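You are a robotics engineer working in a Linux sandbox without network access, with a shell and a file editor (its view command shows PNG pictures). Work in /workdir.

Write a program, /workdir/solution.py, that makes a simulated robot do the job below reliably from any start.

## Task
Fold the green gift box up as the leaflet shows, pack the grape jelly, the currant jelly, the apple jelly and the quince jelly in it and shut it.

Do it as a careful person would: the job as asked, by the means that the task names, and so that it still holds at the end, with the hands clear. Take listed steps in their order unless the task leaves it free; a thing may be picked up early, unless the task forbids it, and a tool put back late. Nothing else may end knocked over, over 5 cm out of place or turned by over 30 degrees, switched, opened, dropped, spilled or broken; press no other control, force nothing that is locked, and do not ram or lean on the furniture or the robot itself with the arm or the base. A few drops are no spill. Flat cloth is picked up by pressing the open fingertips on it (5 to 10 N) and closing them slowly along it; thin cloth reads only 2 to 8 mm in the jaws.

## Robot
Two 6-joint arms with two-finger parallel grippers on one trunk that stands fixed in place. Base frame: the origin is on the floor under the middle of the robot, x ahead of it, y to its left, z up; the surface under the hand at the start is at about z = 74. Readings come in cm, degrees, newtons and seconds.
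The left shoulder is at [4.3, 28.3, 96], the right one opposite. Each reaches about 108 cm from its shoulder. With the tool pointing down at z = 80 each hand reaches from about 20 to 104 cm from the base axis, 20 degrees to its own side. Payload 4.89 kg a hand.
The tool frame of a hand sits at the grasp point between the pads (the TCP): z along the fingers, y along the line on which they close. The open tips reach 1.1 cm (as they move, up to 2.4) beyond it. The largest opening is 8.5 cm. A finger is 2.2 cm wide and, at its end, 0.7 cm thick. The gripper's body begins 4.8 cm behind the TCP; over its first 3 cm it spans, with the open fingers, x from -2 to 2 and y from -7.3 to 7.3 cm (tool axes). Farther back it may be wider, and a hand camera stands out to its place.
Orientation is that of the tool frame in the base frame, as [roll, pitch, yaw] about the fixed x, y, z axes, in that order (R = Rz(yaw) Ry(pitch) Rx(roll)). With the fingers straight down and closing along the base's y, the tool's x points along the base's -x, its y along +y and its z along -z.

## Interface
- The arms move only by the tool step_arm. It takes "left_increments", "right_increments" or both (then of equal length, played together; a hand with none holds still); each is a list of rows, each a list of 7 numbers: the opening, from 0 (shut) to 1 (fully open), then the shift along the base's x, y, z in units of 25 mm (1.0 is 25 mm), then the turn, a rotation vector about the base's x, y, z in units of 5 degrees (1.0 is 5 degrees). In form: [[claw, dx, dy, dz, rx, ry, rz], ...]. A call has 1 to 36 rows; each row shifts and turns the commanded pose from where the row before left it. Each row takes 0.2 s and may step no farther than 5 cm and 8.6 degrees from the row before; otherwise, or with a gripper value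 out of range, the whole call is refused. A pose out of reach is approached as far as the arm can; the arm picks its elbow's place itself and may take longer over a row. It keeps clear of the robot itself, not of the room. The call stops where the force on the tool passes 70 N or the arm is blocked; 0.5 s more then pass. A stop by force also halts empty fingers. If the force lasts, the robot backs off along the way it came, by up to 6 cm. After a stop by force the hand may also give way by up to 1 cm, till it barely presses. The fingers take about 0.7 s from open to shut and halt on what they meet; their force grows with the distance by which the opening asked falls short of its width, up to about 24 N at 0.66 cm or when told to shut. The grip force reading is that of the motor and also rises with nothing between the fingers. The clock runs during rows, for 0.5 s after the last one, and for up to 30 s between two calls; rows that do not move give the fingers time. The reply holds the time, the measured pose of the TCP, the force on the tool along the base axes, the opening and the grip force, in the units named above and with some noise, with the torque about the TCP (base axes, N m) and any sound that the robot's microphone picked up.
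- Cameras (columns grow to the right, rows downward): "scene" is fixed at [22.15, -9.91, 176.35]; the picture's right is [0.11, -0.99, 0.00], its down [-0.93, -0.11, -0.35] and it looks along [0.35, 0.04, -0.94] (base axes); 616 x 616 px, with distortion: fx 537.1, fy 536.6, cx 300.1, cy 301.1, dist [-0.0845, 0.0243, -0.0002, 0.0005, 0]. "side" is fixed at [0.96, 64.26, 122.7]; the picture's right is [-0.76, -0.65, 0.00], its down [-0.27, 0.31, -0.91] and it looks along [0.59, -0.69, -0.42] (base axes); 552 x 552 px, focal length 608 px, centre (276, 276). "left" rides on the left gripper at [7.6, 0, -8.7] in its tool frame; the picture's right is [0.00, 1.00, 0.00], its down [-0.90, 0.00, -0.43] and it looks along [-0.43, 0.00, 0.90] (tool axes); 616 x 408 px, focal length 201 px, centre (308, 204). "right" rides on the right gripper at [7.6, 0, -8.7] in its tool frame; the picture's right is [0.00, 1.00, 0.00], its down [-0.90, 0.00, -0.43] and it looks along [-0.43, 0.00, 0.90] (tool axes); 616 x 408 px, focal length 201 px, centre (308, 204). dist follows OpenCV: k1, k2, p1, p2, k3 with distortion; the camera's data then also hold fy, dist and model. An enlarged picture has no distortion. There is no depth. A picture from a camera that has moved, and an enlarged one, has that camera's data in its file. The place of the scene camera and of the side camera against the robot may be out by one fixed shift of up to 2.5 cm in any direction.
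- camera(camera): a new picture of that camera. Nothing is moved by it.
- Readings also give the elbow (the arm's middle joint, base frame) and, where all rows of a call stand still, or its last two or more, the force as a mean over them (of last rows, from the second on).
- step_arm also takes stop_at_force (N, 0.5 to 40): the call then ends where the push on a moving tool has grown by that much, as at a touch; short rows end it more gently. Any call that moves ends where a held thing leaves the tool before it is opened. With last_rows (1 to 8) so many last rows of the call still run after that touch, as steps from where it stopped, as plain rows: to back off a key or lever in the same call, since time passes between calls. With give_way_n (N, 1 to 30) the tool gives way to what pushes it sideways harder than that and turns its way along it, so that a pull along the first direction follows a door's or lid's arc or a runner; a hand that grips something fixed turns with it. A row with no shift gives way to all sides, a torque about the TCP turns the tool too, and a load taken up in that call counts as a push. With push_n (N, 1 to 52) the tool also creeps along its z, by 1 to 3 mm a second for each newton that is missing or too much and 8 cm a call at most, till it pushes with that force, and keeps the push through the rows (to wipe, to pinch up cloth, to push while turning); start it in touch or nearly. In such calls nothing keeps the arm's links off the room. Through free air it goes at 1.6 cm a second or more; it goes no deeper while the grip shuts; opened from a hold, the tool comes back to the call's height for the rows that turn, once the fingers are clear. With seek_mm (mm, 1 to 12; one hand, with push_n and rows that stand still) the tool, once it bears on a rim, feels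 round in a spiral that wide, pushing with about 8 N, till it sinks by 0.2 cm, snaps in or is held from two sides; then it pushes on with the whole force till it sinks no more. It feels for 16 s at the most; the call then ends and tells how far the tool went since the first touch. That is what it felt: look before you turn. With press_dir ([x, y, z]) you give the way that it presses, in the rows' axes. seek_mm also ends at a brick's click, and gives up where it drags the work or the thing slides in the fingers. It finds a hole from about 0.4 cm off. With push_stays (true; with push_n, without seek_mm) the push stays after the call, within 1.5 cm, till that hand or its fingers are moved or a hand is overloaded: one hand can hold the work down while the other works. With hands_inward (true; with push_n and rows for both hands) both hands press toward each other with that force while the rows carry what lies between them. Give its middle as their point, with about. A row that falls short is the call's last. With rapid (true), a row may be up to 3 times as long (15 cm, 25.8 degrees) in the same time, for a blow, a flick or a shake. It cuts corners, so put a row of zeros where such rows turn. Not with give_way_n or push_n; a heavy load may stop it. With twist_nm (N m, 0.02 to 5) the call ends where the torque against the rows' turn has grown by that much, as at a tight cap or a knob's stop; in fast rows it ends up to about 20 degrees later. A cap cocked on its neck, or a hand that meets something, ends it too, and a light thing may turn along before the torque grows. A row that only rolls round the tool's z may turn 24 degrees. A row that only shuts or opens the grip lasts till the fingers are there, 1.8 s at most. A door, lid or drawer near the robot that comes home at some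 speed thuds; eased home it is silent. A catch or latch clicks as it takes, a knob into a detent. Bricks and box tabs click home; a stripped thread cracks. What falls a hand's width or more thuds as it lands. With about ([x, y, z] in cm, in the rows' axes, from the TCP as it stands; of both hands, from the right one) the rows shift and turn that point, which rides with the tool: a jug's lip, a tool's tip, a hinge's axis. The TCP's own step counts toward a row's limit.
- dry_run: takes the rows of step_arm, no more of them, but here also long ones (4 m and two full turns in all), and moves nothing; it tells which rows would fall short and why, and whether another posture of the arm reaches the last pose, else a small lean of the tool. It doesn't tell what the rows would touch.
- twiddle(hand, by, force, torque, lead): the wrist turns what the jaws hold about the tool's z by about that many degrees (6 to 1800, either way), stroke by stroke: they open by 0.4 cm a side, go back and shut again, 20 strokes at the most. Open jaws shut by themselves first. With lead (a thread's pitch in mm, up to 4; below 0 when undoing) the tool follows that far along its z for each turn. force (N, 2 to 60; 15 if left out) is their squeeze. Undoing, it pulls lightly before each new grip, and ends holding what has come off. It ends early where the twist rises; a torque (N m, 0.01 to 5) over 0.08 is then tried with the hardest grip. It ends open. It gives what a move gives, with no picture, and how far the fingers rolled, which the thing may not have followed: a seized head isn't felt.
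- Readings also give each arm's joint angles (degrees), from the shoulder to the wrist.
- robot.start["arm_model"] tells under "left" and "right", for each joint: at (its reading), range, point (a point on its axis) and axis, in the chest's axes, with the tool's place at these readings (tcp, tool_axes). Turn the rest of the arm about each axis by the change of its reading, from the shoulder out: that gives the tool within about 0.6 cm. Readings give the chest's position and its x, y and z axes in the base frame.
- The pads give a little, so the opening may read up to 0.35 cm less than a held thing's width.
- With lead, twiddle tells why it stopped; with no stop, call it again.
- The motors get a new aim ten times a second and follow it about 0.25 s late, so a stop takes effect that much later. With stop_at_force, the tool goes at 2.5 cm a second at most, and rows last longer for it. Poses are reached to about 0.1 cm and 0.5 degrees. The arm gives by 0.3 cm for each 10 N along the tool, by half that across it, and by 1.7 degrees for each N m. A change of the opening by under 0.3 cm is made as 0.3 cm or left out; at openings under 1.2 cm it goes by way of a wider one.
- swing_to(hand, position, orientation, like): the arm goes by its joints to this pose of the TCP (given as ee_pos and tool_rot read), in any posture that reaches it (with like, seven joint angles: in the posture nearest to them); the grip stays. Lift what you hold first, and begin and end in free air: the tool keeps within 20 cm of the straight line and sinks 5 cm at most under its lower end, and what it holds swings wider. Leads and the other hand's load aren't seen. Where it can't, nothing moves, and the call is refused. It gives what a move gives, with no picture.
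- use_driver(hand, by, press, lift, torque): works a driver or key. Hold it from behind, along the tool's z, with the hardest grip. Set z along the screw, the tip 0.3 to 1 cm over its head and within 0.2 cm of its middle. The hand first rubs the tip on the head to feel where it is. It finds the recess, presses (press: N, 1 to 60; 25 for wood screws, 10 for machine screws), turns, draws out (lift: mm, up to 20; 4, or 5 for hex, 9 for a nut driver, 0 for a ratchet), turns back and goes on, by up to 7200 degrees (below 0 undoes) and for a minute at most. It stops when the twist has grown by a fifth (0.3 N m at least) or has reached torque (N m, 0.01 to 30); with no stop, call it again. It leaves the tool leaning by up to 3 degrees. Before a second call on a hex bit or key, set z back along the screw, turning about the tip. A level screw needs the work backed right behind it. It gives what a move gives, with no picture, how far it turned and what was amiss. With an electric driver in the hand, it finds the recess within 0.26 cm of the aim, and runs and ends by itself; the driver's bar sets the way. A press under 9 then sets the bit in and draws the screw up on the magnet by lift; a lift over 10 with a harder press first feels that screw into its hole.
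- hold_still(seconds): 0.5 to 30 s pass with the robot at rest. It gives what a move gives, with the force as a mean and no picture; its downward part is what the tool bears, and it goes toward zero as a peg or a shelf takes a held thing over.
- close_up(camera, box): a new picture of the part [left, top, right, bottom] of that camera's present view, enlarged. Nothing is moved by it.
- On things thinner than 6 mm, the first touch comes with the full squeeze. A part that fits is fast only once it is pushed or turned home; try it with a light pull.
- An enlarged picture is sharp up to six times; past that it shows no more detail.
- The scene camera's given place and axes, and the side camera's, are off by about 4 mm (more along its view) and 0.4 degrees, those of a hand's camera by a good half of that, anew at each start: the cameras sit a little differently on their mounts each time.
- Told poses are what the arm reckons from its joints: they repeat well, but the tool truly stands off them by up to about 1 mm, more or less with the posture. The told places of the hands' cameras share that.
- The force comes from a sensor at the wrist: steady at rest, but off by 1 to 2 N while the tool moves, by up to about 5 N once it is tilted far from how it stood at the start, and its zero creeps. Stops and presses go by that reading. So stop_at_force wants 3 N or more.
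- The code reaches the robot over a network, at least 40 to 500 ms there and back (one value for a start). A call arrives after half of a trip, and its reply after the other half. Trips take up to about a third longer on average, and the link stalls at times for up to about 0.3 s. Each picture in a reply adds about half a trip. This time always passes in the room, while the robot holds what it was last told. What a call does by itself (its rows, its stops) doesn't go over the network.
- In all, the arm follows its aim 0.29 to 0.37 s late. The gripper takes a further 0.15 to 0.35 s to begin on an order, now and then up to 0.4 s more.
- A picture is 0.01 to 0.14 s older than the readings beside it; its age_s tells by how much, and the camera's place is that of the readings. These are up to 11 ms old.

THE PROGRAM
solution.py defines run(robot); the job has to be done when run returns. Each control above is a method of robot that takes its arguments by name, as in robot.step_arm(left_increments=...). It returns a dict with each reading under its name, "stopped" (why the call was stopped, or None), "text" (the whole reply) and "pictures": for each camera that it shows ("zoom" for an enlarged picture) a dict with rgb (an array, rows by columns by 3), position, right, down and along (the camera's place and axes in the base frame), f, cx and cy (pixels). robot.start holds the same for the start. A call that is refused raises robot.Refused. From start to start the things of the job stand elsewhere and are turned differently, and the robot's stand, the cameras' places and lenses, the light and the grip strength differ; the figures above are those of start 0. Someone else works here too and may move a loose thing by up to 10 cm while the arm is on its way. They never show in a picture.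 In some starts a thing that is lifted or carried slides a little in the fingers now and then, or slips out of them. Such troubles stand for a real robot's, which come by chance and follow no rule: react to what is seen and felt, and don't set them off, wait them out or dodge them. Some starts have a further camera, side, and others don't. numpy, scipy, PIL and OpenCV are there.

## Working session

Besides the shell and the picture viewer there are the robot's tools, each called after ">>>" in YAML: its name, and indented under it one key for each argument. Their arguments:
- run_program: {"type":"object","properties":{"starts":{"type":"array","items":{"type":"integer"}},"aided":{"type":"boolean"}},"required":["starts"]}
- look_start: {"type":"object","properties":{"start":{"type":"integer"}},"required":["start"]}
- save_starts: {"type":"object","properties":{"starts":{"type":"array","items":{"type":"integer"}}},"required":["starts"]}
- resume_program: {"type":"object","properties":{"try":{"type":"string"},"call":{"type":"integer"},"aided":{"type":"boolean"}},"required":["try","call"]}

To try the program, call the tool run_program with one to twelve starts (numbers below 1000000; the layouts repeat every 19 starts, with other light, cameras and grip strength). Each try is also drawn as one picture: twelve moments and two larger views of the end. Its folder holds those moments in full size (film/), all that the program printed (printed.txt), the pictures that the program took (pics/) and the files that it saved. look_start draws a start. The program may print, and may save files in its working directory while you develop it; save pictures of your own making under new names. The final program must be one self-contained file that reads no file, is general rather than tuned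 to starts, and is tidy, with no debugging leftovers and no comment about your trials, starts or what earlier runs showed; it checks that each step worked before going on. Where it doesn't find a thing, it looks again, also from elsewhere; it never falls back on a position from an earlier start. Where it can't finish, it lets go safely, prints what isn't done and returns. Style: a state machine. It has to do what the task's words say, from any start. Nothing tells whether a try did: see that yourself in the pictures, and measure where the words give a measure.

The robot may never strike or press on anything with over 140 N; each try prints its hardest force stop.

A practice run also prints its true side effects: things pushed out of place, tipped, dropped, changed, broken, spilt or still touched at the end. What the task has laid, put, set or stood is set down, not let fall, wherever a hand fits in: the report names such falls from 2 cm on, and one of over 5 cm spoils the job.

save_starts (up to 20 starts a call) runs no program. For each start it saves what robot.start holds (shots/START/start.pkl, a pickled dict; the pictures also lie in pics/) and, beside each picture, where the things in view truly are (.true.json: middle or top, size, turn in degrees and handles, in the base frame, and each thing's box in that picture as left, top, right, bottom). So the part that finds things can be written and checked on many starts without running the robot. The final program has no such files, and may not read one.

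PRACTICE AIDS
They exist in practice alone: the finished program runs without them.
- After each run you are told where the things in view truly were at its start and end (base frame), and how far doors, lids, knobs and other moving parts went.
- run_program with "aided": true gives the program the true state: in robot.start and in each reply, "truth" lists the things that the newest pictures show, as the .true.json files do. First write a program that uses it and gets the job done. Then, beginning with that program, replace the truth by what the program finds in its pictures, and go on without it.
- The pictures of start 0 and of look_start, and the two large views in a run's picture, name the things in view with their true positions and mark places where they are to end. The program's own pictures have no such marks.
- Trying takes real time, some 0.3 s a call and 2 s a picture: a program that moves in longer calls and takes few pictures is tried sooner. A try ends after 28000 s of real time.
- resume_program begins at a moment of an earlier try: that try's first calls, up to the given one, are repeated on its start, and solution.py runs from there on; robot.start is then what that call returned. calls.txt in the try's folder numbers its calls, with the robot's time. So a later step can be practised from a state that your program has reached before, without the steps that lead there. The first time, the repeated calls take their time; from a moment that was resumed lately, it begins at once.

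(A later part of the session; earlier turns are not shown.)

```bash
cd /workdir && cat dev/src/40_vision.py dev/src/45_jars.py dev/src/50_table.py
```

```text
# -------------------------------------------------------------------------------------- vision

MOUNT_SPREAD = vec(0.25, 0.25, 0.25, 0.3, 0.3, 0.3)  # how far a hand camera may sit off its told pose
EDGE_BLEED = 0.3  # pixels by which the brighter table spreads over the card's edge


class View:
    """One picture of a hand camera, with its green parts picked out."""

    def __init__(self, hand, picture):
        self.hand = hand
        self.told_place = vec(*picture["position"])
        self.told_axes = np.array([picture["right"], picture["down"], picture["along"]], float).T
        self.focal, self.middle = float(picture["f"]), vec(picture["cx"], picture["cy"]) - 0.5
        self.mount(np.zeros(6))
        self.rgb = np.asarray(picture["rgb"], np.float32)
        red, green, blue = cv2.split(cv2.GaussianBlur(self.rgb, (0, 0), 0.7))
        self.size = green.shape
        self.greenness = (green - red) / (green + red + 12)
        self.green = (self.greenness > 0.085) & (green > 1.06 * blue + 1)
        self.bright = (self.greenness < 0.05) & (green > 0.42 * np.percentile(green, 85)) & (blue < 1.12 * green)
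        self.evidence = self.green.astype(np.float32) - self.bright  # for the box +1, against it -1

    def mount(self, error):
        self.place = self.told_place + self.told_axes @ error[:3]
        self.axes = self.told_axes @ Rotation.from_rotvec(error[3:], degrees=True).as_matrix()

    def project(self, points):
        """Pixels of base-frame points, and their depths."""
        seen = (points - self.place) @ self.axes
        depth = seen[..., 2]
        return self.middle + self.focal * seen[..., :2] / np.maximum(depth, 0.5)[..., None], depth

    def on_plane(self, pixels, height):
        """Where the rays through these pixels meet the level plane at this height."""
        rays = np.concatenate([(pixels - self.middle) / self.focal, np.ones_like(pixels[..., :1])], -1) @ self.axes.T
        return self.place + rays * ((height - self.place[2]) / np.minimum(rays[..., 2], -1e-3))[..., None]

    def sample(self, layer, pixels, smooth=cv2.INTER_LINEAR):
        pixels = pixels.astype(np.float32)
        return cv2.remap(np.asarray(layer, np.float32), pixels[..., 0], pixels[..., 1], smooth)

    def outlines(self, corners):
        """The pixels of the box's corners and, for each panel in front of the camera, its outline's indices."""
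        pixels, depth = self.project(corners)
        loops = [index[cv2.convexHull(pixels[index].astype(np.float32), returnPoints=False).ravel()]
                 for index in np.split(np.arange(len(corners)), SLAB_ENDS[:-1]) if depth[index].min() > 1.5]
        return pixels, loops

    def silhouette(self, pixels, loops):
        mask = np.zeros(self.size, np.uint8)
        for loop in loops:
            cv2.fillConvexPoly(mask, np.round(pixels[loop] * 8).astype(np.int32), 1, shift=3)
        return mask

    def match_edges(self, corners, reach):
        """Pairs points of the silhouette with the green's edge within `reach` pixels of them."""
        pixels, loops = self.outlines(corners)
        mask = self.silhouette(pixels, loops)
        first, second, parts = [], [], []
        for loop in loops:
            for a, b in zip(loop, np.roll(loop, -1)):
                count = int(min(np.linalg.norm(pixels[b] - pixels[a]), 900) / 5)
                first += [a] * count
                second += [b] * count
                parts += [(k + 0.5) / count for k in range(count)]
        if not parts:
            return None
        first, second, parts = np.array(first), np.array(second), np.array(parts)[:, None]
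        points = pixels[first] * (1 - parts) + pixels[second] * parts
        normals = (pixels[second] - pixels[first]) @ np.array([[0.0, -1.0], [1.0, 0.0]])
        normals /= np.linalg.norm(normals, axis=1, keepdims=True)

        def along(layer, offsets):
            return self.sample(layer, points[:, None] + normals[:, None] * np.asarray(offsets)[..., None])

        outer = (along(mask, [2.0, 4.0]).max(1) < 0.3) & (np.abs(points - self.middle) < self.middle - 3).all(1)
        offsets = np.arange(-reach - 4, reach + 5)
        greenness = along(self.greenness, offsets)
        drop = greenness[:, 3:-5] - greenness[:, 5:-3]
        valid = (along(self.green, offsets)[:, 1:-7] > 0.5) & (along(self.bright, offsets)[:, 7:-1] > 0.5)
        merit = drop * valid * np.exp(-0.5 * (offsets[4:-4] / reach) ** 2)
        best = np.clip(merit.argmax(1), 1, drop.shape[1] - 2)
        before, peak, after = (drop[np.arange(len(best)), best + k] for k in (-1, 0, 1))
        gap = offsets[4:-4][best] + np.clip(0.5 * (before - after) / np.minimum(before - 2 * peak + after, -1e-6), -1, 1)
        found = outer & (merit.max(1) > 0.035)
        targets = points + normals * (gap[:, None] + EDGE_BLEED)
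        return Edges(first[found], second[found], parts[found], normals[found], targets[found])


class Edges(namedtuple("Edges", "first second parts normals targets")):
    """Points on the panels' edges and the places in a picture where they ought to lie."""

    def gaps(self, pixels):
        points = pixels[self.first] * (1 - self.parts) + pixels[self.second] * self.parts
        return ((points - self.targets) * self.normals).sum(1)


def fit_box(box, views, spread, mounts=None, reaches=(12, 8, 5, 3, 3)):
    """Fits the named parts of the box's state (name: expected error) to the green's edges in the views.

    With `mounts` (hand: six errors) the cameras' mounts are fitted too, in place.  Returns the box,
    the number of edge points that fit it closely and the remaining uncertainty of each name.
    """
    names, hands = list(spread), list(mounts or ())
    sigma = np.concatenate([[spread[name] for name in names], *[MOUNT_SPREAD] * len(hands)])
    prior = np.concatenate([[box[name] for name in names], np.zeros(6 * len(hands))])
    values = np.concatenate([prior[:len(names)], *[mounts[hand] for hand in hands]])

    def apply(trial):
        for hand, error in zip(hands, trial[len(names):].reshape(-1, 6)):
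            mounts[hand] = error
            for view in views:
                if view.hand == hand:
                    view.mount(error)
        return box.changed(dict(zip(names, trial)))

    def gaps(trial, matches):
        corners = apply(trial).corners()
        return np.concatenate([[], *[edges.gaps(view.project(corners)[0]) for view, edges in matches]])

    for reach in reaches:
        corners = apply(values).corners()
        matches = [(view, edges) for view in views if (edges := view.match_edges(corners, reach)) is not None]
        gap = gaps(values, matches)
        slopes = np.stack([(gaps(values + 0.01 * unit, matches) - gap) / 0.01 for unit in np.eye(len(values))], 1)
        step = np.zeros(len(values))
        for tolerance in np.geomspace(reach, max(0.6, reach / 5), 4):
            weights = 0.25 / (1 + ((gap + slopes @ step) / tolerance) ** 2) ** 2
            information = slopes.T @ (slopes * weights[:, None]) + np.diag(sigma ** -2.0)
            step = -np.linalg.solve(information, slopes.T @ (weights * gap) + (values - prior) / sigma ** 2)
        values = values + step
    support = int((np.abs(gap + slopes @ step) < 1.2).sum())
    return apply(values), support, dict(zip(names, np.sqrt(np.diag(np.linalg.inv(information)))))


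def table_grid(centre, half_size, cell):
    """Base-frame points of a square patch at the centre's height; rows run along x, columns along y."""
    steps = np.arange(-half_size, half_size + cell / 2, cell)
    return centre + np.stack(np.meshgrid(steps, steps, [0.0], indexing="ij"), -1)[:, :, 0]


def search_box(box, views, distance, turns):
    """The shift (up to `distance`) and the turn that lay the box's silhouette best on the green."""
    cell, half = 0.5, 36.0
    wide = table_grid(box.origin, half + distance, cell)
    seen = []
    for view in views:
        pixels, depth = view.project(wide)
        seen.append(view.sample(view.evidence, pixels) * (depth > 1.5).astype(np.float32))
    best = (-np.inf, {})
    for angle in turns:
        corners = box.changed({"heading": box["heading"] + angle}).corners()
        score = 0
        for view, evidence in zip(views, seen):
            shadow = view.place + (corners - view.place) * (
                (view.place[2] - box["z"]) / np.maximum(view.place[2] - corners[:, 2:], 2.0))
            cells = ((shadow - box.origin)[:, 1::-1] + half) / cell
            template = np.zeros((int(2 * half / cell) + 1,) * 2, np.float32)
            for slab in np.split(cells, SLAB_ENDS[:-1]):
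                cv2.fillConvexPoly(template, cv2.convexHull(np.round(slab * 8).astype(np.int32)), 1.0, shift=3)
            score = score + cv2.matchTemplate(evidence, template, cv2.TM_CCORR)
        if score.max() > best[0]:
            dx, dy = np.array(np.unravel_index(score.argmax(), score.shape)) * cell - distance
            best = (score.max(), {"x": box["x"] + dx, "y": box["y"] + dy, "heading": wrap(box["heading"] + angle)})
    return box.changed(best[1])


def agreement(box, views):
    """The evidence summed over the box's silhouettes."""
    corners = box.corners()
    return sum(float(view.evidence[view.silhouette(*view.outlines(corners)) > 0].sum()) for view in views)


def locate_box(box, views, doubtful):
    """The box as the views show it.  It may have been moved, and the doubtful panels may be at any angle."""
    def scan(guess, name):
        angles = np.arange(-60.0 if "ear" in name else 0.0, 121.0, 6.0)
        options = [guess.changed({name: angle}) for angle in (guess[name], *angles)]
        return max(options, key=lambda option: agreement(option, views) - 1.5 * abs(option[name] - box[name]))

    def refine(guess):
        spread = {"x": 1.0, "y": 1.0, "heading": 3.0, **{name: 3.0 for name in PANELS if abs(box[name]) > 5}}
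        guess = fit_box(guess, views, {"x": 1.0, "y": 1.0, "heading": 3.0}, reaches=(14, 9, 6))[0]
        for name in doubtful:
            guess = scan(guess, name)
        return fit_box(guess, views, {**spread, **dict.fromkeys(doubtful, 6.0)}, reaches=(8, 5, 3, 3))[0]

    guesses = [box]
    moved = search_box(box, views, 13.0, range(-30, 31, 5))
    if moved.apart(box) > 1.5:
        guesses.append(moved)
    return max(map(refine, guesses), key=lambda guess: agreement(guess, views))
JAR_RADIUS, JAR_HEIGHT = 2.05, 4.0
LID_HUES = {"grape": -68.0, "currant": -3.0, "apple": 41.0, "quince": 19.0}
TABLE_TINT = vec(1.0, 0.96, 0.84)
Jar = namedtuple("Jar", "name place score")


def balanced(view, centre):
    """The view's colours, scaled so that the table round this point has its usual tint and a red of 1."""
    pixels, _ = view.project(table_grid(centre, 16.0, 1.0))
    plain = view.sample(view.bright, pixels) > 0.9
    if plain.sum() < 30:
        return None
    return view.rgb * (TABLE_TINT / np.median(view.sample(view.rgb, pixels)[plain], 0)).astype(np.float32)


def find_jars(views, centre, half_size, cell):
    """Finds jar lids within a square round a point of the table.  The best come first.

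    A lid is a colourful disc of the right size with a plain ring round it, except toward the camera,
    where the jar's own side shows.  The hue of the disc tells the jelly.
    """
    grid = table_grid(centre + JAR_HEIGHT * UP, half_size, cell)
    offset = table_grid(vec(0, 0, 0), cell * np.ceil(3.0 / cell), cell)[..., :2]
    radius, bearing = np.linalg.norm(offset, axis=-1), np.arctan2(offset[..., 1], offset[..., 0])
    disc = np.clip((JAR_RADIUS - radius) / cell + 0.5, 0, 1)
    ring = (1 - disc) * (radius < 2.9)
    rim = disc * (radius > 1.55)

    def mean(layer, kernel, total=None):
        return cv2.filter2D(layer, -1, (kernel / (total or kernel.sum())).astype(np.float32))

    score = weight = colour = 0
    for view in views:
        rgb = balanced(view, centre)
        if rgb is None:
            continue
        pixels, depth = view.project(grid)
        rgb = view.sample(rgb, pixels)
        neutral = rgb / TABLE_TINT.astype(np.float32)
        high, low = neutral.max(-1), neutral.min(-1)
        vivid = np.clip(((high - low) / (high + 0.1) - 0.14) / 0.2, 0, 1) * (rgb[..., 0] > 1.02 * rgb[..., 1])
        glare = np.clip((high - 1.1) / 0.15, 0, 1)
        yellowness = (rgb[..., 1] - rgb[..., 2]) / (np.abs(rgb[..., 0] - rgb[..., 2]) + 0.05)
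        gold = np.maximum(vivid * np.clip((yellowness - 0.1) / 0.25, 0, 1), glare)
        seen = (((high > 0.38) | (vivid > 0.5) | (view.sample(view.green, pixels) > 0.5)) & (depth > 3))
        away = (grid - view.place)[..., :2] / (view.place[2] - grid[..., 2:])
        slant = np.linalg.norm(away, axis=-1)
        around = mean(vivid, ring) + sum(
            away[..., k] / np.maximum(slant, 0.2) * mean(vivid, ring * wave(bearing), ring.sum())
            for k, wave in enumerate((np.cos, np.sin)))
        trust = np.clip(mean(seen.astype(np.float32), disc + ring) * 8 - 7, 0, 1) / (1 + slant ** 2) ** 2
        uneven = np.hypot(*[mean(gold, rim * wave(2 * bearing), rim.sum()) for wave in (np.cos, np.sin)])
        lid = mean(vivid, disc - rim) * (mean(gold, rim) - 2 * uneven)
        score = score + trust * (np.sqrt(np.maximum(lid, 0)) - around)
        colour = colour + trust[..., None] * mean(rgb * vivid[..., None], radius < 1.2)
        weight = weight + trust
    if np.isscalar(weight):
        return []
    score = score / (weight + 0.02)
    peaks = np.argwhere((score == ndimage.maximum_filter(score, int(3 / cell))) & (score > 0.3))
    jars = []
    for i, j in peaks:
        hue = wrap(cv2.cvtColor(colour[i, j].astype(np.float32)[None, None], cv2.COLOR_RGB2HSV)[0, 0, 0])
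        name = min(LID_HUES, key=lambda kind: abs(LID_HUES[kind] - hue))
        if abs(LID_HUES[name] - hue) < 30:
            jars.append(Jar(name, grid[i, j] - JAR_HEIGHT * UP, float(score[i, j])))
    return sorted(jars, key=lambda jar: -jar.score)
class Table:
    """A map of the table top: how far each point is from its edges and from other things on it.

    The top is plain, so whatever shows as an edge in most views, laid onto its plane, is either one
    of its own straight edges or a thing that stands on it.
    """

    CELL = 0.5

    def __init__(self, views, box, jars):
        self.centre = box.origin
        grid = table_grid(self.centre, 65.0, self.CELL)
        self.corner = grid[0, 0, :2]
        faint, sharp, weight = np.zeros((3, *grid.shape[:2]))
        for view in views:
            rgb = balanced(view, self.centre)
            if rgb is None:
                continue
            pixels, depth = view.project(grid)
            shade = np.log(view.sample(cv2.GaussianBlur(rgb, (0, 0), 0.7), pixels) + 0.1)
            contrast = np.hypot(*np.gradient(shade, axis=(0, 1))).max(-1)
            slant = np.linalg.norm((grid - view.place)[..., :2], axis=-1) / (view.place[2] - box["z"])
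            seen = (view.sample(self._open_part(view, rgb, box, jars), pixels) > 0.99) & (depth > 3)
            trust = ndimage.binary_erosion(seen, np.ones((3, 3))) / (1 + slant ** 2)
            faint += trust * np.minimum(contrast / 0.06, 1)
            sharp += trust * np.minimum(contrast / 0.15, 1)
            weight += trust
        weight[weight == 0] = np.nan
        self.edges = []
        self._find_edge(faint / weight, 180, 45)
        self.edges = self.edges or [(vec(-1, 0, 0), 12.0)]  # the blank's floor does lie on the table
        for heading in (90, -90):
            self._find_edge(faint / weight, heading, 30)
        taken = (sharp / weight > 0.45) & (self.from_edge(grid) > 2.5)
        for place in jars:
            taken &= np.linalg.norm(grid - place, axis=-1) > JAR_RADIUS + 3.5
        taken = ndimage.binary_fill_holes(ndimage.binary_closing(taken, iterations=3))
        taken = ndimage.binary_opening(taken, np.ones((3, 3)))
        self.distance = (ndimage.distance_transform_edt(~taken) - ndimage.distance_transform_edt(taken)) * self.CELL

    @staticmethod
    def _open_part(view, rgb, box, jars):
        """The part of a picture that is not hidden by the gripper, the box or a jar."""
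        dark, _ = ndimage.label(rgb.max(-1) < 0.4)
        own = np.isin(dark, dark[-1][dark[-1] > 0])
        hidden = view.silhouette(*view.outlines(box.corners()))
        ring = [(*(JAR_RADIUS * vec(*cos_sin(angle))), z) for angle in range(0, 360, 30) for z in (0, JAR_HEIGHT)]
        for place in jars:
            pixels, depth = view.project(place + np.array(ring))
            if depth.min() > 3:
                cv2.fillConvexPoly(hidden, cv2.convexHull(pixels.astype(np.int32)), 1)
        return ~(ndimage.binary_dilation(own, iterations=8) | ndimage.binary_dilation(hidden, iterations=3))

    def _find_edge(self, edginess, heading, half_length):
        """Adds the longest unbroken line that lies about in this direction from the centre, if there is one."""
        best, distances = (0.3, None), np.arange(4.0, 62.0, self.CELL)
        for angle in np.arange(heading - 10, heading + 10.1, 0.5):
            c, s = cos_sin(angle)
            along = np.arange(-half_length, half_length, 1.0)[:, None] * vec(-s, c, 0)
            points = self.centre + distances[:, None, None] * vec(c, s, 0) + along
            values = np.where(self.from_edge(points) > 0, self._look_up(edginess, points), np.nan)
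            known = np.isfinite(values).sum(1)
            weakest = np.sort(values, 1)[np.arange(len(values)), known // 4]
            usual = np.nansum(values, 1) / np.maximum(known, 1)
            merit = np.where(known > 20, (weakest + usual) / 2 - np.roll(usual, 6), 0)
            if merit.max() > best[0]:
                best = (merit.max(), (vec(c, s, 0), distances[merit.argmax()]))
        if best[1]:
            self.edges.append(best[1])

    def _look_up(self, layer, points):
        cells = np.clip(np.round((points[..., :2] - self.corner) / self.CELL).astype(int), 0, len(layer) - 1)
        return layer[cells[..., 0], cells[..., 1]]

    def from_edge(self, points):
        inside = np.full(points.shape[:-1], 99.0)
        for outward, distance in self.edges:
            inside = np.minimum(inside, distance - (points - self.centre) @ outward)
        return inside

    def room(self, points, jars):
        """How far the points are from the nearest jar or other thing, the latter being known less well."""
        room = self._look_up(self.distance, points) - 1.0
        for place in jars:
            room = np.minimum(room, np.hypot(points[..., 0] - place[0], points[..., 1] - place[1]) - JAR_RADIUS)
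        return room
```

```bash
cd /workdir && cat dev/src/55_plan.py dev/src/60_bench.py
```

```text
# ------------------------------------------------------------------------------- where to work

# What a step needs, in the box frame: patches (x0, x1, y0, y1) free for the fingers, spots that have
# to be on the table, and where the wrists of the front hand and the lid hand have to get to.
Needs = namedtuple("Needs", "free on_table front_wrist lid_wrist")
NEAR_SIDE_NEEDS = Needs([(13, 17, -4.5, 0)], [(16.5, -1.5)], [(6, -2)], [(-2, 15)])
FAR_SIDE_NEEDS = Needs([(-18.5, -13, -4.5, 0)], [(-16.5, -1.5)], [(-15.6, -1.5)], [(2, 15)])
EAR_NEEDS = Needs([(-17, 15.5, -12, 12)], [], [(-14.5, -7.5)], [(-14.5, 7.5)])
FRONT_NEEDS = Needs([(1, 8.5, -26, -18)], [(4.7, -18)], [(0, 3)], [(8.6, 10.4)])
LID_NEEDS = Needs([(-3.5, 3.5, 30, 38), (-17.5, 16, 19, 25), (-16, 15, 0, 19), (-4, 4, -16, -8)],
                  [(0, 33.5), (15.3, 21.5), (-15.3, 21.5)], [(0, 4.6), (-3.4, 0)], [(-14.4, 21.5), (-3.4, 2)])
FLOOR_CORNERS = [(x, y) for x in (-8.65, 8.65) for y in (-7.4, 7.4)]
GREATEST_SKEW = 20.0  # of the box's y axis against the line of the shoulders


def laid_out(places, points, height):
    """Box-frame points (x, y) for each place (x, y, heading) of the box, in the base frame."""
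    (c, s), points = cos_sin(places[:, 2:]), np.array(points, float)
    x, y = points[:, 0] * np.where(s > 0, -1, 1), points[:, 1]
    return np.stack([places[:, :1] + x * s + y * c, places[:, 1:2] - x * c + y * s, 0 * (x * s) + height], -1)


def better_place(box, needs, table, jars):
    """The box at a place that suits the first of the needs better than its own does, or None."""
    crosswise = 90.0 * np.sign(box["heading"])
    here = vec(box["x"], box["y"], box["heading"])
    grid = np.meshgrid(np.arange(50.0, 83.0), np.arange(-24.0, 24.5, 1.5),
                       crosswise + np.linspace(-GREATEST_SKEW, GREATEST_SKEW, 9))
    places = np.vstack([here, np.stack(grid, -1).reshape(-1, 3)])
    rims = np.unique(np.round(box.rims()[:, :2]), axis=0)

    def least_room(points, where=places):
        return table.room(laid_out(where, points, 0), jars).min(1)

    def slack(need):
        free = [(x, y) for x0, x1, y0, y1 in need.free
                for x in np.linspace(x0, x1, int((x1 - x0) / 3) + 2) for y in np.linspace(y0, y1, int((y1 - y0) / 3) + 2)]
        hands = HANDS if crosswise < 0 else HANDS[::-1]
        reach = [spare_reach(hand, laid_out(places, wrists, box["z"] + 35)).min(1) - 0.5
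                 for hand, wrists in zip(hands, (need.front_wrist, need.lid_wrist))]
        on_table = table.from_edge(laid_out(places, [*need.on_table, *FLOOR_CORNERS], 0)).min(1) - 0.5
        return np.array([least_room(free) - 0.5, least_room(rims) - 0.3, on_table, *reach])

    def shortfall(slacks, wanted=0.0):
        return np.maximum(wanted - slacks, 0).sum(0)

    now = slack(needs[0])
    skew = np.abs(places[:, 2] - crosswise)
    trouble = shortfall(now) + np.maximum(skew - GREATEST_SKEW - 3, 0)
    if trouble[0] == 0:
        return None
    swept = np.min([least_room(rims, here + part * (places - here)) for part in np.linspace(0.15, 0.9, 6)], 0)
    trouble += np.maximum(min(0.5, now[1, 0]) - swept, 0)
    cost = (20 * trouble + 3 * shortfall(now, 1.5) + 0.3 * shortfall(now, 4.0) + 0.3 * np.maximum(2 - swept, 0)
            + sum(np.minimum(0.5 * shortfall(slack(need), 1.5), 1.0) for need in needs[1:])
            + 0.03 * skew + 0.02 * np.linalg.norm((places - here) * (1, 1, 0.3), axis=1))
    best = cost.argmin()
    return box.changed(dict(zip(("x", "y", "heading"), places[best]))) if trouble[best] < trouble[0] - 0.2 or (
        trouble[best] == 0) else None
# --------------------------------------------------------------------------- moves at the box

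HALF_FINGER = 1.1
SURVEY_STATIONS = (
    {"left": Pose(vec(58, 20, 110), pointing_down(180), 1.0), "right": Pose(vec(58, -24, 110), pointing_down(180), 1.0)},
    {"left": Pose(vec(72, 22, 108), pointing_down(90), 1.0), "right": Pose(vec(72, -30, 108), pointing_down(-90), 1.0)})
FURTHER_STATIONS = (
    {"left": Pose(vec(62, 38, 100), pointing_down(180), 1.0), "right": Pose(vec(62, -45, 100), pointing_down(180), 1.0)},
    {"left": Pose(vec(80, 34, 104), pointing_down(180), 1.0), "right": Pose(vec(80, -38, 104), pointing_down(180), 1.0)})


def require(condition, trouble):
    if not condition:
        raise Setback(trouble)


def camera_turn(axes):
    """How far the hand's camera is turned away from facing the robot."""
    return np.degrees(np.arctan2(-axes[1, 0], -axes[0, 0]))


class Bench:
    """What the robot knows of the table, and the looks and moves that the job's steps are made of."""

    def __init__(self, robot):
        self.robot, self.arms = robot, Arms(robot)
        self.mounts = {hand: np.zeros(6) for hand in HANDS}
        self.box = self.table = None
        self.views = []  # the newest ones
        self.jars = {}  # name: place

    # ---- poses

    @property
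    def hands(self):
        """The hand on the side of the box's front and the hand on the side of its lid."""
        return HANDS if self.box.axes[1, 1] < 0 else HANDS[::-1]

    def tool(self, camera=0.0, lean=0.0):
        """Tool axes with the camera toward this heading of the box frame and the wrist leaning to the lid."""
        local = self.box.axes @ turn((-1, 0, 0), lean) @ pointing_down(camera)
        return np.stack([local[:, 0], np.cross(local[:, 2], local[:, 0]), local[:, 2]], 1)

    def at(self, point, axes, grip=0.0):
        """The pose with the fingertips at this point of the box frame."""
        return Pose(self.box.to_base(point) - axes[:, 2] * finger_reach(grip), axes, grip)

    def bearing(self, point, side, camera, lean, depth=0.0):
        """The pose in which the shut fingers, from this side along y, bear the point `depth` above their tips."""
        c, s = cos_sin(lean)
        return self.at(point + depth * vec(0, -s, -c) + side * HALF_FINGER * vec(0, c, -s), self.tool(camera, lean))

    def shifted(self, pose, by):
        return pose._replace(place=pose.place + self.box.axes @ by)

    def tip(self, hand):
        return self.box.from_base(self.arms.tip(hand))

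    def force(self, hand):
        return self.arms.force(hand) @ self.box.axes

    # ---- moves

    def free_height(self):
        return max(8.0, self.box.corners()[:, 2].max() - self.box["z"] + 2.5)

    def raised(self, pose, height=None):
        tip = pose.place[2] + pose.axes[2, 2] * finger_reach(pose.grip) - self.box["z"]
        return pose._replace(place=pose.place + UP * max(0.0, (height or self.free_height()) - tip))

    def route(self, hand, goal, *via):
        """Up, across to above the goal and down to it.  Wide turns go by way of the camera facing the robot."""
        start, end = self.raised(self.arms.pose(hand)), self.raised(goal)
        turns = camera_turn(start.axes), camera_turn(end.axes)
        if abs(turns[0] - turns[1]) > 120 and not via:
            via = [Pose((start.place + end.place) / 2, pointing_down(180 + np.mean(turns)), goal.grip)]
        return [start, *map(self.raised, via), end, goal]

    def go(self, goals):
        self.arms.travel({hand: self.route(hand, goal) for hand, goal in goals.items()})

    def shift(self, hand, by, **options):
        return self.arms.move(hand, self.shifted(self.arms.aim[hand], by), **options)

    def ease(self, hand, *poses):
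        """A slow move on which the hand should meet nothing."""
        require(not self.arms.move(hand, *poses, touch=8.0), "something is in the hand's way")

    def land(self, hand, point, axes, grip=0.0):
        """From above, sets the fingertips down on the surface that is at this point."""
        point = vec(*point)
        self.arms.holding.discard(hand)
        touched = self.arms.move(hand, self.at(point + 0.7 * UP, axes, grip), touch=4.0) or self.arms.move(
            hand, self.at(point - 0.8 * UP, axes, grip), touch=4.0, shift=0.4)
        require(touched and abs(self.tip(hand)[2] - point[2]) < 0.7, "the fingers did not land where expected")

    def press(self, hand, force):
        """Presses down with this force and keeps it up while the other hand works."""
        for _ in range(3):
            missing = force - self.force(hand)[2]
            if abs(missing) < 0.12 * force + 1:
                break
            self.shift(hand, missing * vec(0.0065, 0, -1 / 34), shift=0.5)
        self.arms.holding.add(hand)

    # ---- looks

    def shoot(self, hands=HANDS):
        views = [View(hand, self.robot.camera(camera=hand)["pictures"][hand]) for hand in hands]
        for view in views:
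            view.mount(self.mounts[view.hand])
        return views

    def observe(self, expected=None):
        """Looks from where the hands are.  Panels with an expected angle may turn out to be at any other."""
        self.views = self.shoot()
        self.box = locate_box(self.box.changed(expected or {}), self.views, list(expected or ()))

    def confirm(self):
        """Makes sure that the box has stayed in its place while the hands were on their way."""
        before = self.box
        self.observe()
        require(self.box.apart(before) < 1.5, "the box has been moved")

    def park(self, front=(0, -16), lid=(0, 16)):
        goals = {}
        for hand, spot in zip(self.hands, (front, lid)):
            goals[hand] = self.at((*spot, max(12.0, self.free_height())), self.tool())
            while spare_reach(hand, wrist_of(goals[hand])) < 1 and goals[hand].place[0] > 40:
                goals[hand].place[0] -= 1.0
        self.go(goals)

    def look(self, expected=None, **spots):
        """Takes the hands off the box and looks at it from above, once more if it is not where it was."""
        self.box = self.box.changed(expected or {})
        for _ in range(3):
            before = self.box
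            self.park(**spots)
            self.observe({name: self.box[name] for name in expected or ()})
            if self.box.apart(before) < 4.0:
                break

    # ---- room to work

    def nearer_hand(self, *places):
        return max(HANDS, key=lambda hand: min(spare_reach(hand, place + 34 * UP) for place in places))

    def stand_aside(self, hand, *places):
        """A pose for this hand, out of the way of the other one's work at these places."""
        side = 1 if hand == "left" else -1
        y = side * max(20.0, max(side * place[1] for place in places) + 28.0)
        return Pose(vec(min(self.box["x"], 70.0), y, self.box["z"] + 22.0), pointing_down(180), 1.0)

    def hover(self, point, grip, *places):
        """Brings the hand that best reaches the places above this point of the box and takes the other away."""
        hand = self.nearer_hand(*places)
        other = other_hand(hand)
        self.go({hand: self.at((*point, self.free_height()), self.tool(), grip), other: self.stand_aside(other, *places)})
        return hand

    def drag(self, goal):
        """Slides the box to the goal's place with two fingertips pressed on its floor."""
        hand = self.hover((0, 0.6), 0.8, self.box.origin, goal.origin)
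        self.confirm()
        self.land(hand, (0, 0.6, CARD), self.tool(), 0.8)
        self.press(hand, 20.0)
        start, swing = self.arms.aim[hand], turn(UP, wrap(goal["heading"] - self.box["heading"]))
        end = Pose(goal.origin + swing @ (start.place - self.box.origin), swing @ start.axes, start.grip)
        self.arms.move(hand, end, end, end, shift=1.2, swing=3.0)
        self.shift(hand, 1.5 * UP, shift=0.5)
        self.box = goal
        self.look()

    def make_room(self, needs):
        """Drags the box to where the first of these needs is met, and if possible the later ones too."""
        for _ in range(3):
            for jar in find_jars(self.views, self.box.origin, 50.0, 0.25):
                if jar.score > 0.6 and 2 < np.linalg.norm(jar.place - self.jars.get(jar.name, jar.place)) < 12:
                    self.jars[jar.name] = jar.place
            goal = better_place(self.box, needs, self.table, list(self.jars.values()))
            if goal is None:
                return
            self.drag(goal)
```

```bash
cd /workdir && cat dev/src/70_folds.py
```

```text
# -------------------------------------------------------------------------------------- folding

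def posed(panel, x, y, angles):
    """Where a point of the flat blank's underside comes to lie with the panels at these angles."""
    return Box(angles).point(panel, x, y)


def steps(start, end, step):
    return np.linspace(start, end, int(np.ceil(abs(end - start) / step)) + 1)[1:]


class Folder(Bench):
    """The folds.  Card springs back to about 0.6 of its deepest fold, so panels are folded well past upright."""

    DWELL = 7.0  # seconds for which a fold is held so that its crease sets

    def beyond_edge(self, name, along, distance, height):
        """The point this far outward of a flat-lying panel's crease, at this place along the crease."""
        panel = PANELS[name]
        out = vec(*panel.out, 0)
        return out * (panel.hinge + distance) + along * vec(abs(out[1]), abs(out[0]), 0) + height * UP

    def edge_spot(self, name, along, height=0.0):
        reach = PANELS[name].length * cos_sin(np.clip(self.box[name], 0, 90))[0]
        return self.beyond_edge(name, along, reach + HALF_FINGER + 0.7, height)

    def lift_panel(self, hand, holder, name, along, axes, push):
        """Presses the fingertips against a panel's edge and carries it round its crease by friction."""
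        out, begin = vec(*PANELS[name].out, 0), float(np.clip(self.box[name], 0, 90))
        self.land(hand, self.edge_spot(name, along), axes)
        self.press(holder, 50.0)
        self.shift(hand, -1.1 * out - 0.08 * UP, shift=0.3)
        for _ in range(3):
            missing = push * np.clip(1.2 - begin / 40, 0, 1) - self.force(hand) @ out
            if missing < 3:
                break
            self.shift(hand, (-out - 0.4 * max(0.0, -out[0]) * UP) * missing / 30, shift=0.2)
        start = self.shifted(self.arms.aim[hand], UP * self.force(hand)[2] / 30)
        radius = PANELS[name].length - self.force(hand) @ out / 30

        def edge(angle):
            c, s = cos_sin(angle)
            return out * (radius * c + CARD / 2 * s) + UP * (radius * s - CARD / 2 * c)

        parts = vec(3, 6, 10, 14, 19, 25, 32, 40, 48, 57, 66, 75, 85, 95) / 95
        self.arms.move(hand, *[self.shifted(start, edge(begin + part * (95 - begin)) - edge(begin)) for part in parts])

    def fold_over(self, hand, name, along, angle, radius):
        """Folds a raised panel inward to this angle, pushing on its outer face, and lets it spring back."""
        length, axes = PANELS[name].length, self.tool()

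        def outside(distance, height):
            return self.at(self.beyond_edge(name, along, distance + HALF_FINGER, height), axes)

        def on_face(fold):
            c, s = cos_sin(fold)
            return outside(radius * c + CARD / 2 * s, CARD / 2 + radius * s - CARD / 2 * c)

        self.arms.move(hand, outside(0, length + 1.2), outside(length + 0.5, length + 1.2),
                       outside(length + 0.5, 0.4 * length), outside(0.7 * length, 0.4 * length),
                       *map(on_face, steps(54, angle, 11)), shift=2.0)
        self.arms.stay(hand, self.DWELL)
        self.arms.move(hand, *map(on_face, steps(angle, 85, 17)), outside(0.7, length + 1), outside(0, 8), shift=2.0)

    def fold_side(self, sign, effort):
        front, lid = self.hands
        name = SIDE_NAME[sign] + " side"
        self.go({front: self.at(self.edge_spot(name, -1.5, 8.0), self.tool()),
                 lid: self.at((-2 * sign, 3.5, 8.0), self.tool(0, 30))})
        self.confirm()
        self.hold_floor(lid, -2 * sign, 1.5, 30)
        if self.box[name] < 50:
            self.lift_panel(front, lid, name, -1.5, self.tool(), 26.0 + 3 * effort)
        else:
            self.press(lid, 30.0)
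        self.fold_over(front, name, -3.5, 166.0, 3.8)

    def hold_floor(self, hand, x, y, lean, force=None):
        self.arms.move(hand, self.at((x, y, 5.0), self.tool(0, lean)))
        self.land(hand, (x, y, CARD), self.tool(0, lean))
        if force:
            self.press(hand, force)

    def fold_ears(self, end, signs):
        """Sweeps the ears at the front (end -1) or back (end 1) round their upright creases into the box."""
        hand, holder = self.hands if end < 0 else self.hands[::-1]

        def behind(sign, angle, height=1.4):
            c, s = cos_sin(angle)
            along, normal = vec(-sign * s, end * c), vec(sign * c, end * s)
            gap = CARD / 2 + np.abs(normal) @ vec(HALF_FINGER, 1.25)
            return self.at((*(vec(8.65 * sign, 7.06 * end) + 4.0 * along + gap * normal), height), self.tool())

        self.go({hand: behind(signs[0], -65, 8.0), holder: self.at((0, -3 * end, 8.0), self.tool(0, -30 * end))})
        self.confirm()
        self.hold_floor(holder, 0, -3 * end, -30 * end, 20.0)
        for sign in signs:
            self.arms.move(hand, behind(sign, -65, 8.0), shift=4.0)
            self.ease(hand, behind(sign, -65))
            self.arms.move(hand, *[behind(sign, angle) for angle in steps(-65, 155, 13)])
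            self.arms.stay(hand, self.DWELL)
            self.arms.move(hand, *[behind(sign, angle) for angle in steps(155, 75, 16)], behind(sign, 75, 8.0))

    def pinch(self, hand, above, point, axes, thickness):
        """From `above`, straddles a wall and shuts the fingers on it at this point."""
        self.ease(hand, self.at(above, axes, 0.55))
        self.arms.move(hand, self.at(point, axes), shift=0.2)
        self.arms.stay(hand, 0.8)
        require(0.45 * thickness < self.arms.width(hand) < thickness + 0.4, "the fingers missed the wall")

    def unpinch(self, hand):
        self.arms.holding.discard(hand)
        self.arms.move(hand, *[self.arms.pose(hand, 0.45)] * 4)

    def slip_under(self, hand, pose, side):
        """Brings the leaning fingers down outside a lifted edge and then in under it."""
        self.arms.move(hand, self.shifted(pose, (0, 2.5 * side, 4.0)))
        self.ease(hand, self.shifted(pose, (0, 2.5 * side, 0.3)), pose)

    def raise_front(self):
        """Tips the blank up by its near side, gets a finger under the front panels and creases the front wall."""
        front, lid = self.hands

        def under(angle):
            end = posed("inner wall", 4.7, -18.41, {"front wall": angle})
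            return self.bearing(end, -1, 90, -np.clip(85 - angle, 8, 35), 1.5)

        axes = self.tool(90, 15)
        self.go({front: self.at((4.7, -21, 8.0), self.tool(90, -35)), lid: self.at((9.3, 3.5, 8.0), axes, 0.55)})
        self.confirm()
        self.pinch(lid, (9.3, 3.5, 1.9), (8.65, 3.5, 1.9), axes, CARD)
        self.shift(lid, 4.5 * UP, shift=1.0)
        self.arms.holding.add(lid)
        self.slip_under(front, under(13.5), -1)
        require(self.arms.width(lid) > 0.45 * CARD, "the box slipped out of the fingers")
        self.arms.move(lid, self.at((8.65, 3.5, 1.9), axes), shift=0.7, touch=10.0)
        self.press(lid, 15.0)
        self.arms.move(front, *map(under, steps(13.5, 84, 4.5)))
        self.arms.stay(front, 4.0)
        self.arms.move(front, *map(under, steps(84, 38, 10)), self.shifted(under(38), (0, -2.5, 0)))
        self.unpinch(lid)

    def lock_front(self):
        """Rolls the inner wall over the ears, pushes its tabs to their slots and presses them home."""
        front, lid = self.hands

        def against(wall, fold):
            angles = {"front wall": wall, "wall top": min(fold, 90), "inner wall": max(fold - 90, 0)}
            if wall + fold <= 90:
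                return self.bearing(posed("inner wall", 0, -18.16, angles), -1, -90, 0, 1.8)
            point = posed("inner wall", 0, -13.19 - np.interp(fold, (80, 150), (3.6, 4.2)), angles)
            return self.bearing(point, np.clip((wall + fold - 180) / 5, -1, 1), -90, 0)

        wall, fold = self.box["front wall"], max(0.0, self.box["wall top"] + self.box["inner wall"])
        first = against(wall - 7, fold)
        self.go({front: self.raised(first), lid: self.at((0, 5, 8.0), self.tool(0, 33))})
        self.confirm()
        self.hold_floor(lid, 0, 5, 33, 45.0)
        self.arms.move(front, first, *[against(angle, fold) for angle in steps(wall - 7, 90, 5)],
                       *[against(90, angle) for angle in steps(fold, 155, 5)])
        low = self.tool(-90, 14)
        self.arms.move(front, self.at((0, -3.6, 1.1), self.tool(-90, 7)), self.at((0, -3.75, 0.5), low))
        self.arms.move(front, self.at((0, -6.15, 0.98), low), shift=0.2)
        for _ in range(5):
            if self.tip(front)[1] < -5.8 or self.force(front)[1] > 26:
                break
            self.shift(front, (0, -0.25, 0.05))
        self.arms.move(front, self.at((0, -4.6, 1.2), low), self.at((0, -4.6, 7.0), low),
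                       self.at((0, -7.05, 7.0), self.tool(-90)))
        self.arms.heard = ""
        self.arms.move(front, self.at((0, -7.05, 5.9), self.tool(-90)), self.at((0, -7.05, 5.3), self.tool(-90)), shift=0.3)
        self.press(front, 22.0)
        self.shift(front, 2.5 * UP)

    def raise_back(self):
        """Tips the tray by its front wall, gets a finger under the lid's end and creases the back wall."""
        front, lid = self.hands

        def under(angle):
            end = posed("flap", 0, 30.65, {"back wall": angle})
            return self.bearing(end, 1, -90, np.clip(85 - angle, 8, 35), 1.5)

        self.go({front: self.at((0, -7.06, 8.0), self.tool(), 0.55), lid: self.at((0, 33, 8.0), self.tool(-90, 35))})
        self.confirm()
        self.pinch(front, (0, -7.06, 2.6), (0, -7.06, 2.0), self.tool(), 0.96)
        level, foot = self.arms.aim[front], self.box.to_base((0, -7.55, 0))

        def tipped(angle):
            swing = turn(np.cross(self.box.axes[:, 1], UP), angle)
            return Pose(foot + swing @ (level.place - foot), swing @ level.axes, 0.0)

        self.arms.move(front, tipped(3.5), tipped(7.0))
        self.arms.holding.add(front)
        self.slip_under(lid, under(6.3), 1)
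        self.arms.move(front, tipped(3.5), level)
        self.press(front, 10.0)
        self.arms.move(lid, *map(under, steps(6.3, 92, 4.3)))
        self.arms.stay(lid, 3.0)
        self.arms.move(lid, *map(under, steps(92, 30, 10)), self.shifted(under(30), (0, 4, 0)))
        self.unpinch(front)

    def over_lid(self, angle):
        """The pose from which the front hand bears on the lid's inner face with the back wall at this angle."""
        c, s = cos_sin(angle)
        return self.at((0, 7.4 + 10.5 * c - 0.6 * s, CARD / 2 + 10.5 * s + 0.6 * c), self.tool(0, -30))

    def press_lid_flat(self):
        """Presses the lid down on the table; the light tray tips up for it."""
        front, lid = self.hands
        self.go({lid: self.at((0, 36, self.free_height()), self.tool()), front: self.at((0, 4, 14.0), self.tool(0, -30))})
        self.confirm()
        self.arms.move(front, *map(self.over_lid, (70, 60, 50, 40, 30, 20, 10, 5)))
        self.land(front, (0, 17.9, CARD), self.tool(0, -30))
        self.press(front, 10.0)
        self.box = Box(self.box.state, resting_on="lid")

    def release_lid(self):
        front, lid = self.hands
        self.go({lid: self.at((6, 36, 12.0), self.tool())})
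        self.arms.holding.discard(front)
        self.arms.move(front, *map(self.over_lid, (*steps(0, 48, 4), 60, 70)), self.at((0, 6, 17.0), self.tool(0, -30)))
        self.arms.stay(front, 1.4)
        self.box = Box(self.box.state)

    def fold_flap(self, effort):
        """Creases the flap only lightly: sprung against the inner wall, it is what will hold the lid shut."""
        front, lid = self.hands
        self.go({lid: self.at(self.edge_spot("flap", 0, 8.0), self.tool(90))})
        self.observe()
        self.lift_panel(lid, front, "flap", 0, self.tool(90), 24.0 + 3 * effort)
        self.arms.stay(lid, 2.0)
        self.shift(lid, 1.5 * UP, shift=0.5)
        self.shift(lid, (0, 2, 3))

    def fold_wing(self, sign, effort):
        front, lid = self.hands
        name = SIDE_NAME[sign] + " wing"
        self.arms.travel({lid: self.route(lid, self.at(self.edge_spot(name, 21.5, 8.0), self.tool()),
                                          self.at((self.tip(lid)[0], 29, 8.0), self.tool()),
                                          self.at((12 * sign, 29, 8.0), self.tool()))})
        self.observe()
        if self.box[name] < 50:
            self.lift_panel(lid, front, name, 21.5, self.tool(), 24.0 + 3 * effort)
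        self.fold_over(lid, name, 23.0, 161.0, 3.2)

    def shut_lid(self):
        """One hand backs the box while the other swings the lid over; then the flap is tucked in under way."""
        front, lid = self.hands

        def behind(wall, fold):
            angles = {"back wall": wall, "lid": fold}
            if wall + fold <= 90:
                return self.bearing(posed("lid", 0, 26.3, angles), 1, 90, np.clip(85 - wall - fold, 10, 35), 2.0)
            radius = np.interp(wall + fold, (120, 150, 166, 180), (11.5, 7, 7, 10))
            return self.bearing(posed("lid", 0, 12.53 + radius, angles), 1, 90, 10)

        def tucking(fold, flap, radius):
            point = posed("flap", 0, 26.32 + radius, {"back wall": 90, "lid": fold, "flap": flap})
            return self.bearing(point, -1, -90, -10)

        wall, fold = self.box["back wall"], max(0.0, self.box["lid"])
        backing, first = self.tool(-90, -25), behind(wall - 8, fold)
        outside = self.shifted(first, (0, 5, 0))
        self.go({front: self.at((0, -10.5, 8.0), backing), lid: self.raised(outside)})
        self.confirm()
        self.ease(front, self.at((0, -10.5, 1.5), backing))
        self.arms.move(front, self.at((0, -8.6, 1.5), backing))
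        self.arms.holding.add(front)
        self.ease(lid, outside)
        self.arms.move(lid, first, *[behind(angle, fold) for angle in steps(wall - 8, 90, 5)],
                       *[behind(90, angle) for angle in steps(fold, 64, 5)])
        self.arms.holding = {lid}
        ready = tucking(64, 40, 3.5)
        self.arms.move(front, self.at((0, -12, 2), backing), self.at((0, -12, 11), backing),
                       self.shifted(ready, (0, -1, 1)), ready,
                       *[tucking(64, flap, np.interp(flap, (50, 108), (3.5, 3))) for flap in steps(40, 108, 10)])
        parts = steps(0, 1, 1 / 6)
        self.arms.play({lid: [behind(90, 64 + 12 * part) for part in parts],
                        front: [tucking(64 + 12 * part, 108 - 2 * part, 3 - 0.8 * part) for part in parts]})
        self.shift(front, (0, -2, 0.5))
        self.shift(front, (0, -6, 4))
        self.arms.move(lid, *[behind(90, angle) for angle in steps(76, 90, 3)])
        self.arms.stay(lid, 5.0)
        self.shift(lid, UP, shift=0.3)
        self.shift(lid, 4 * UP, shift=1.0)
```

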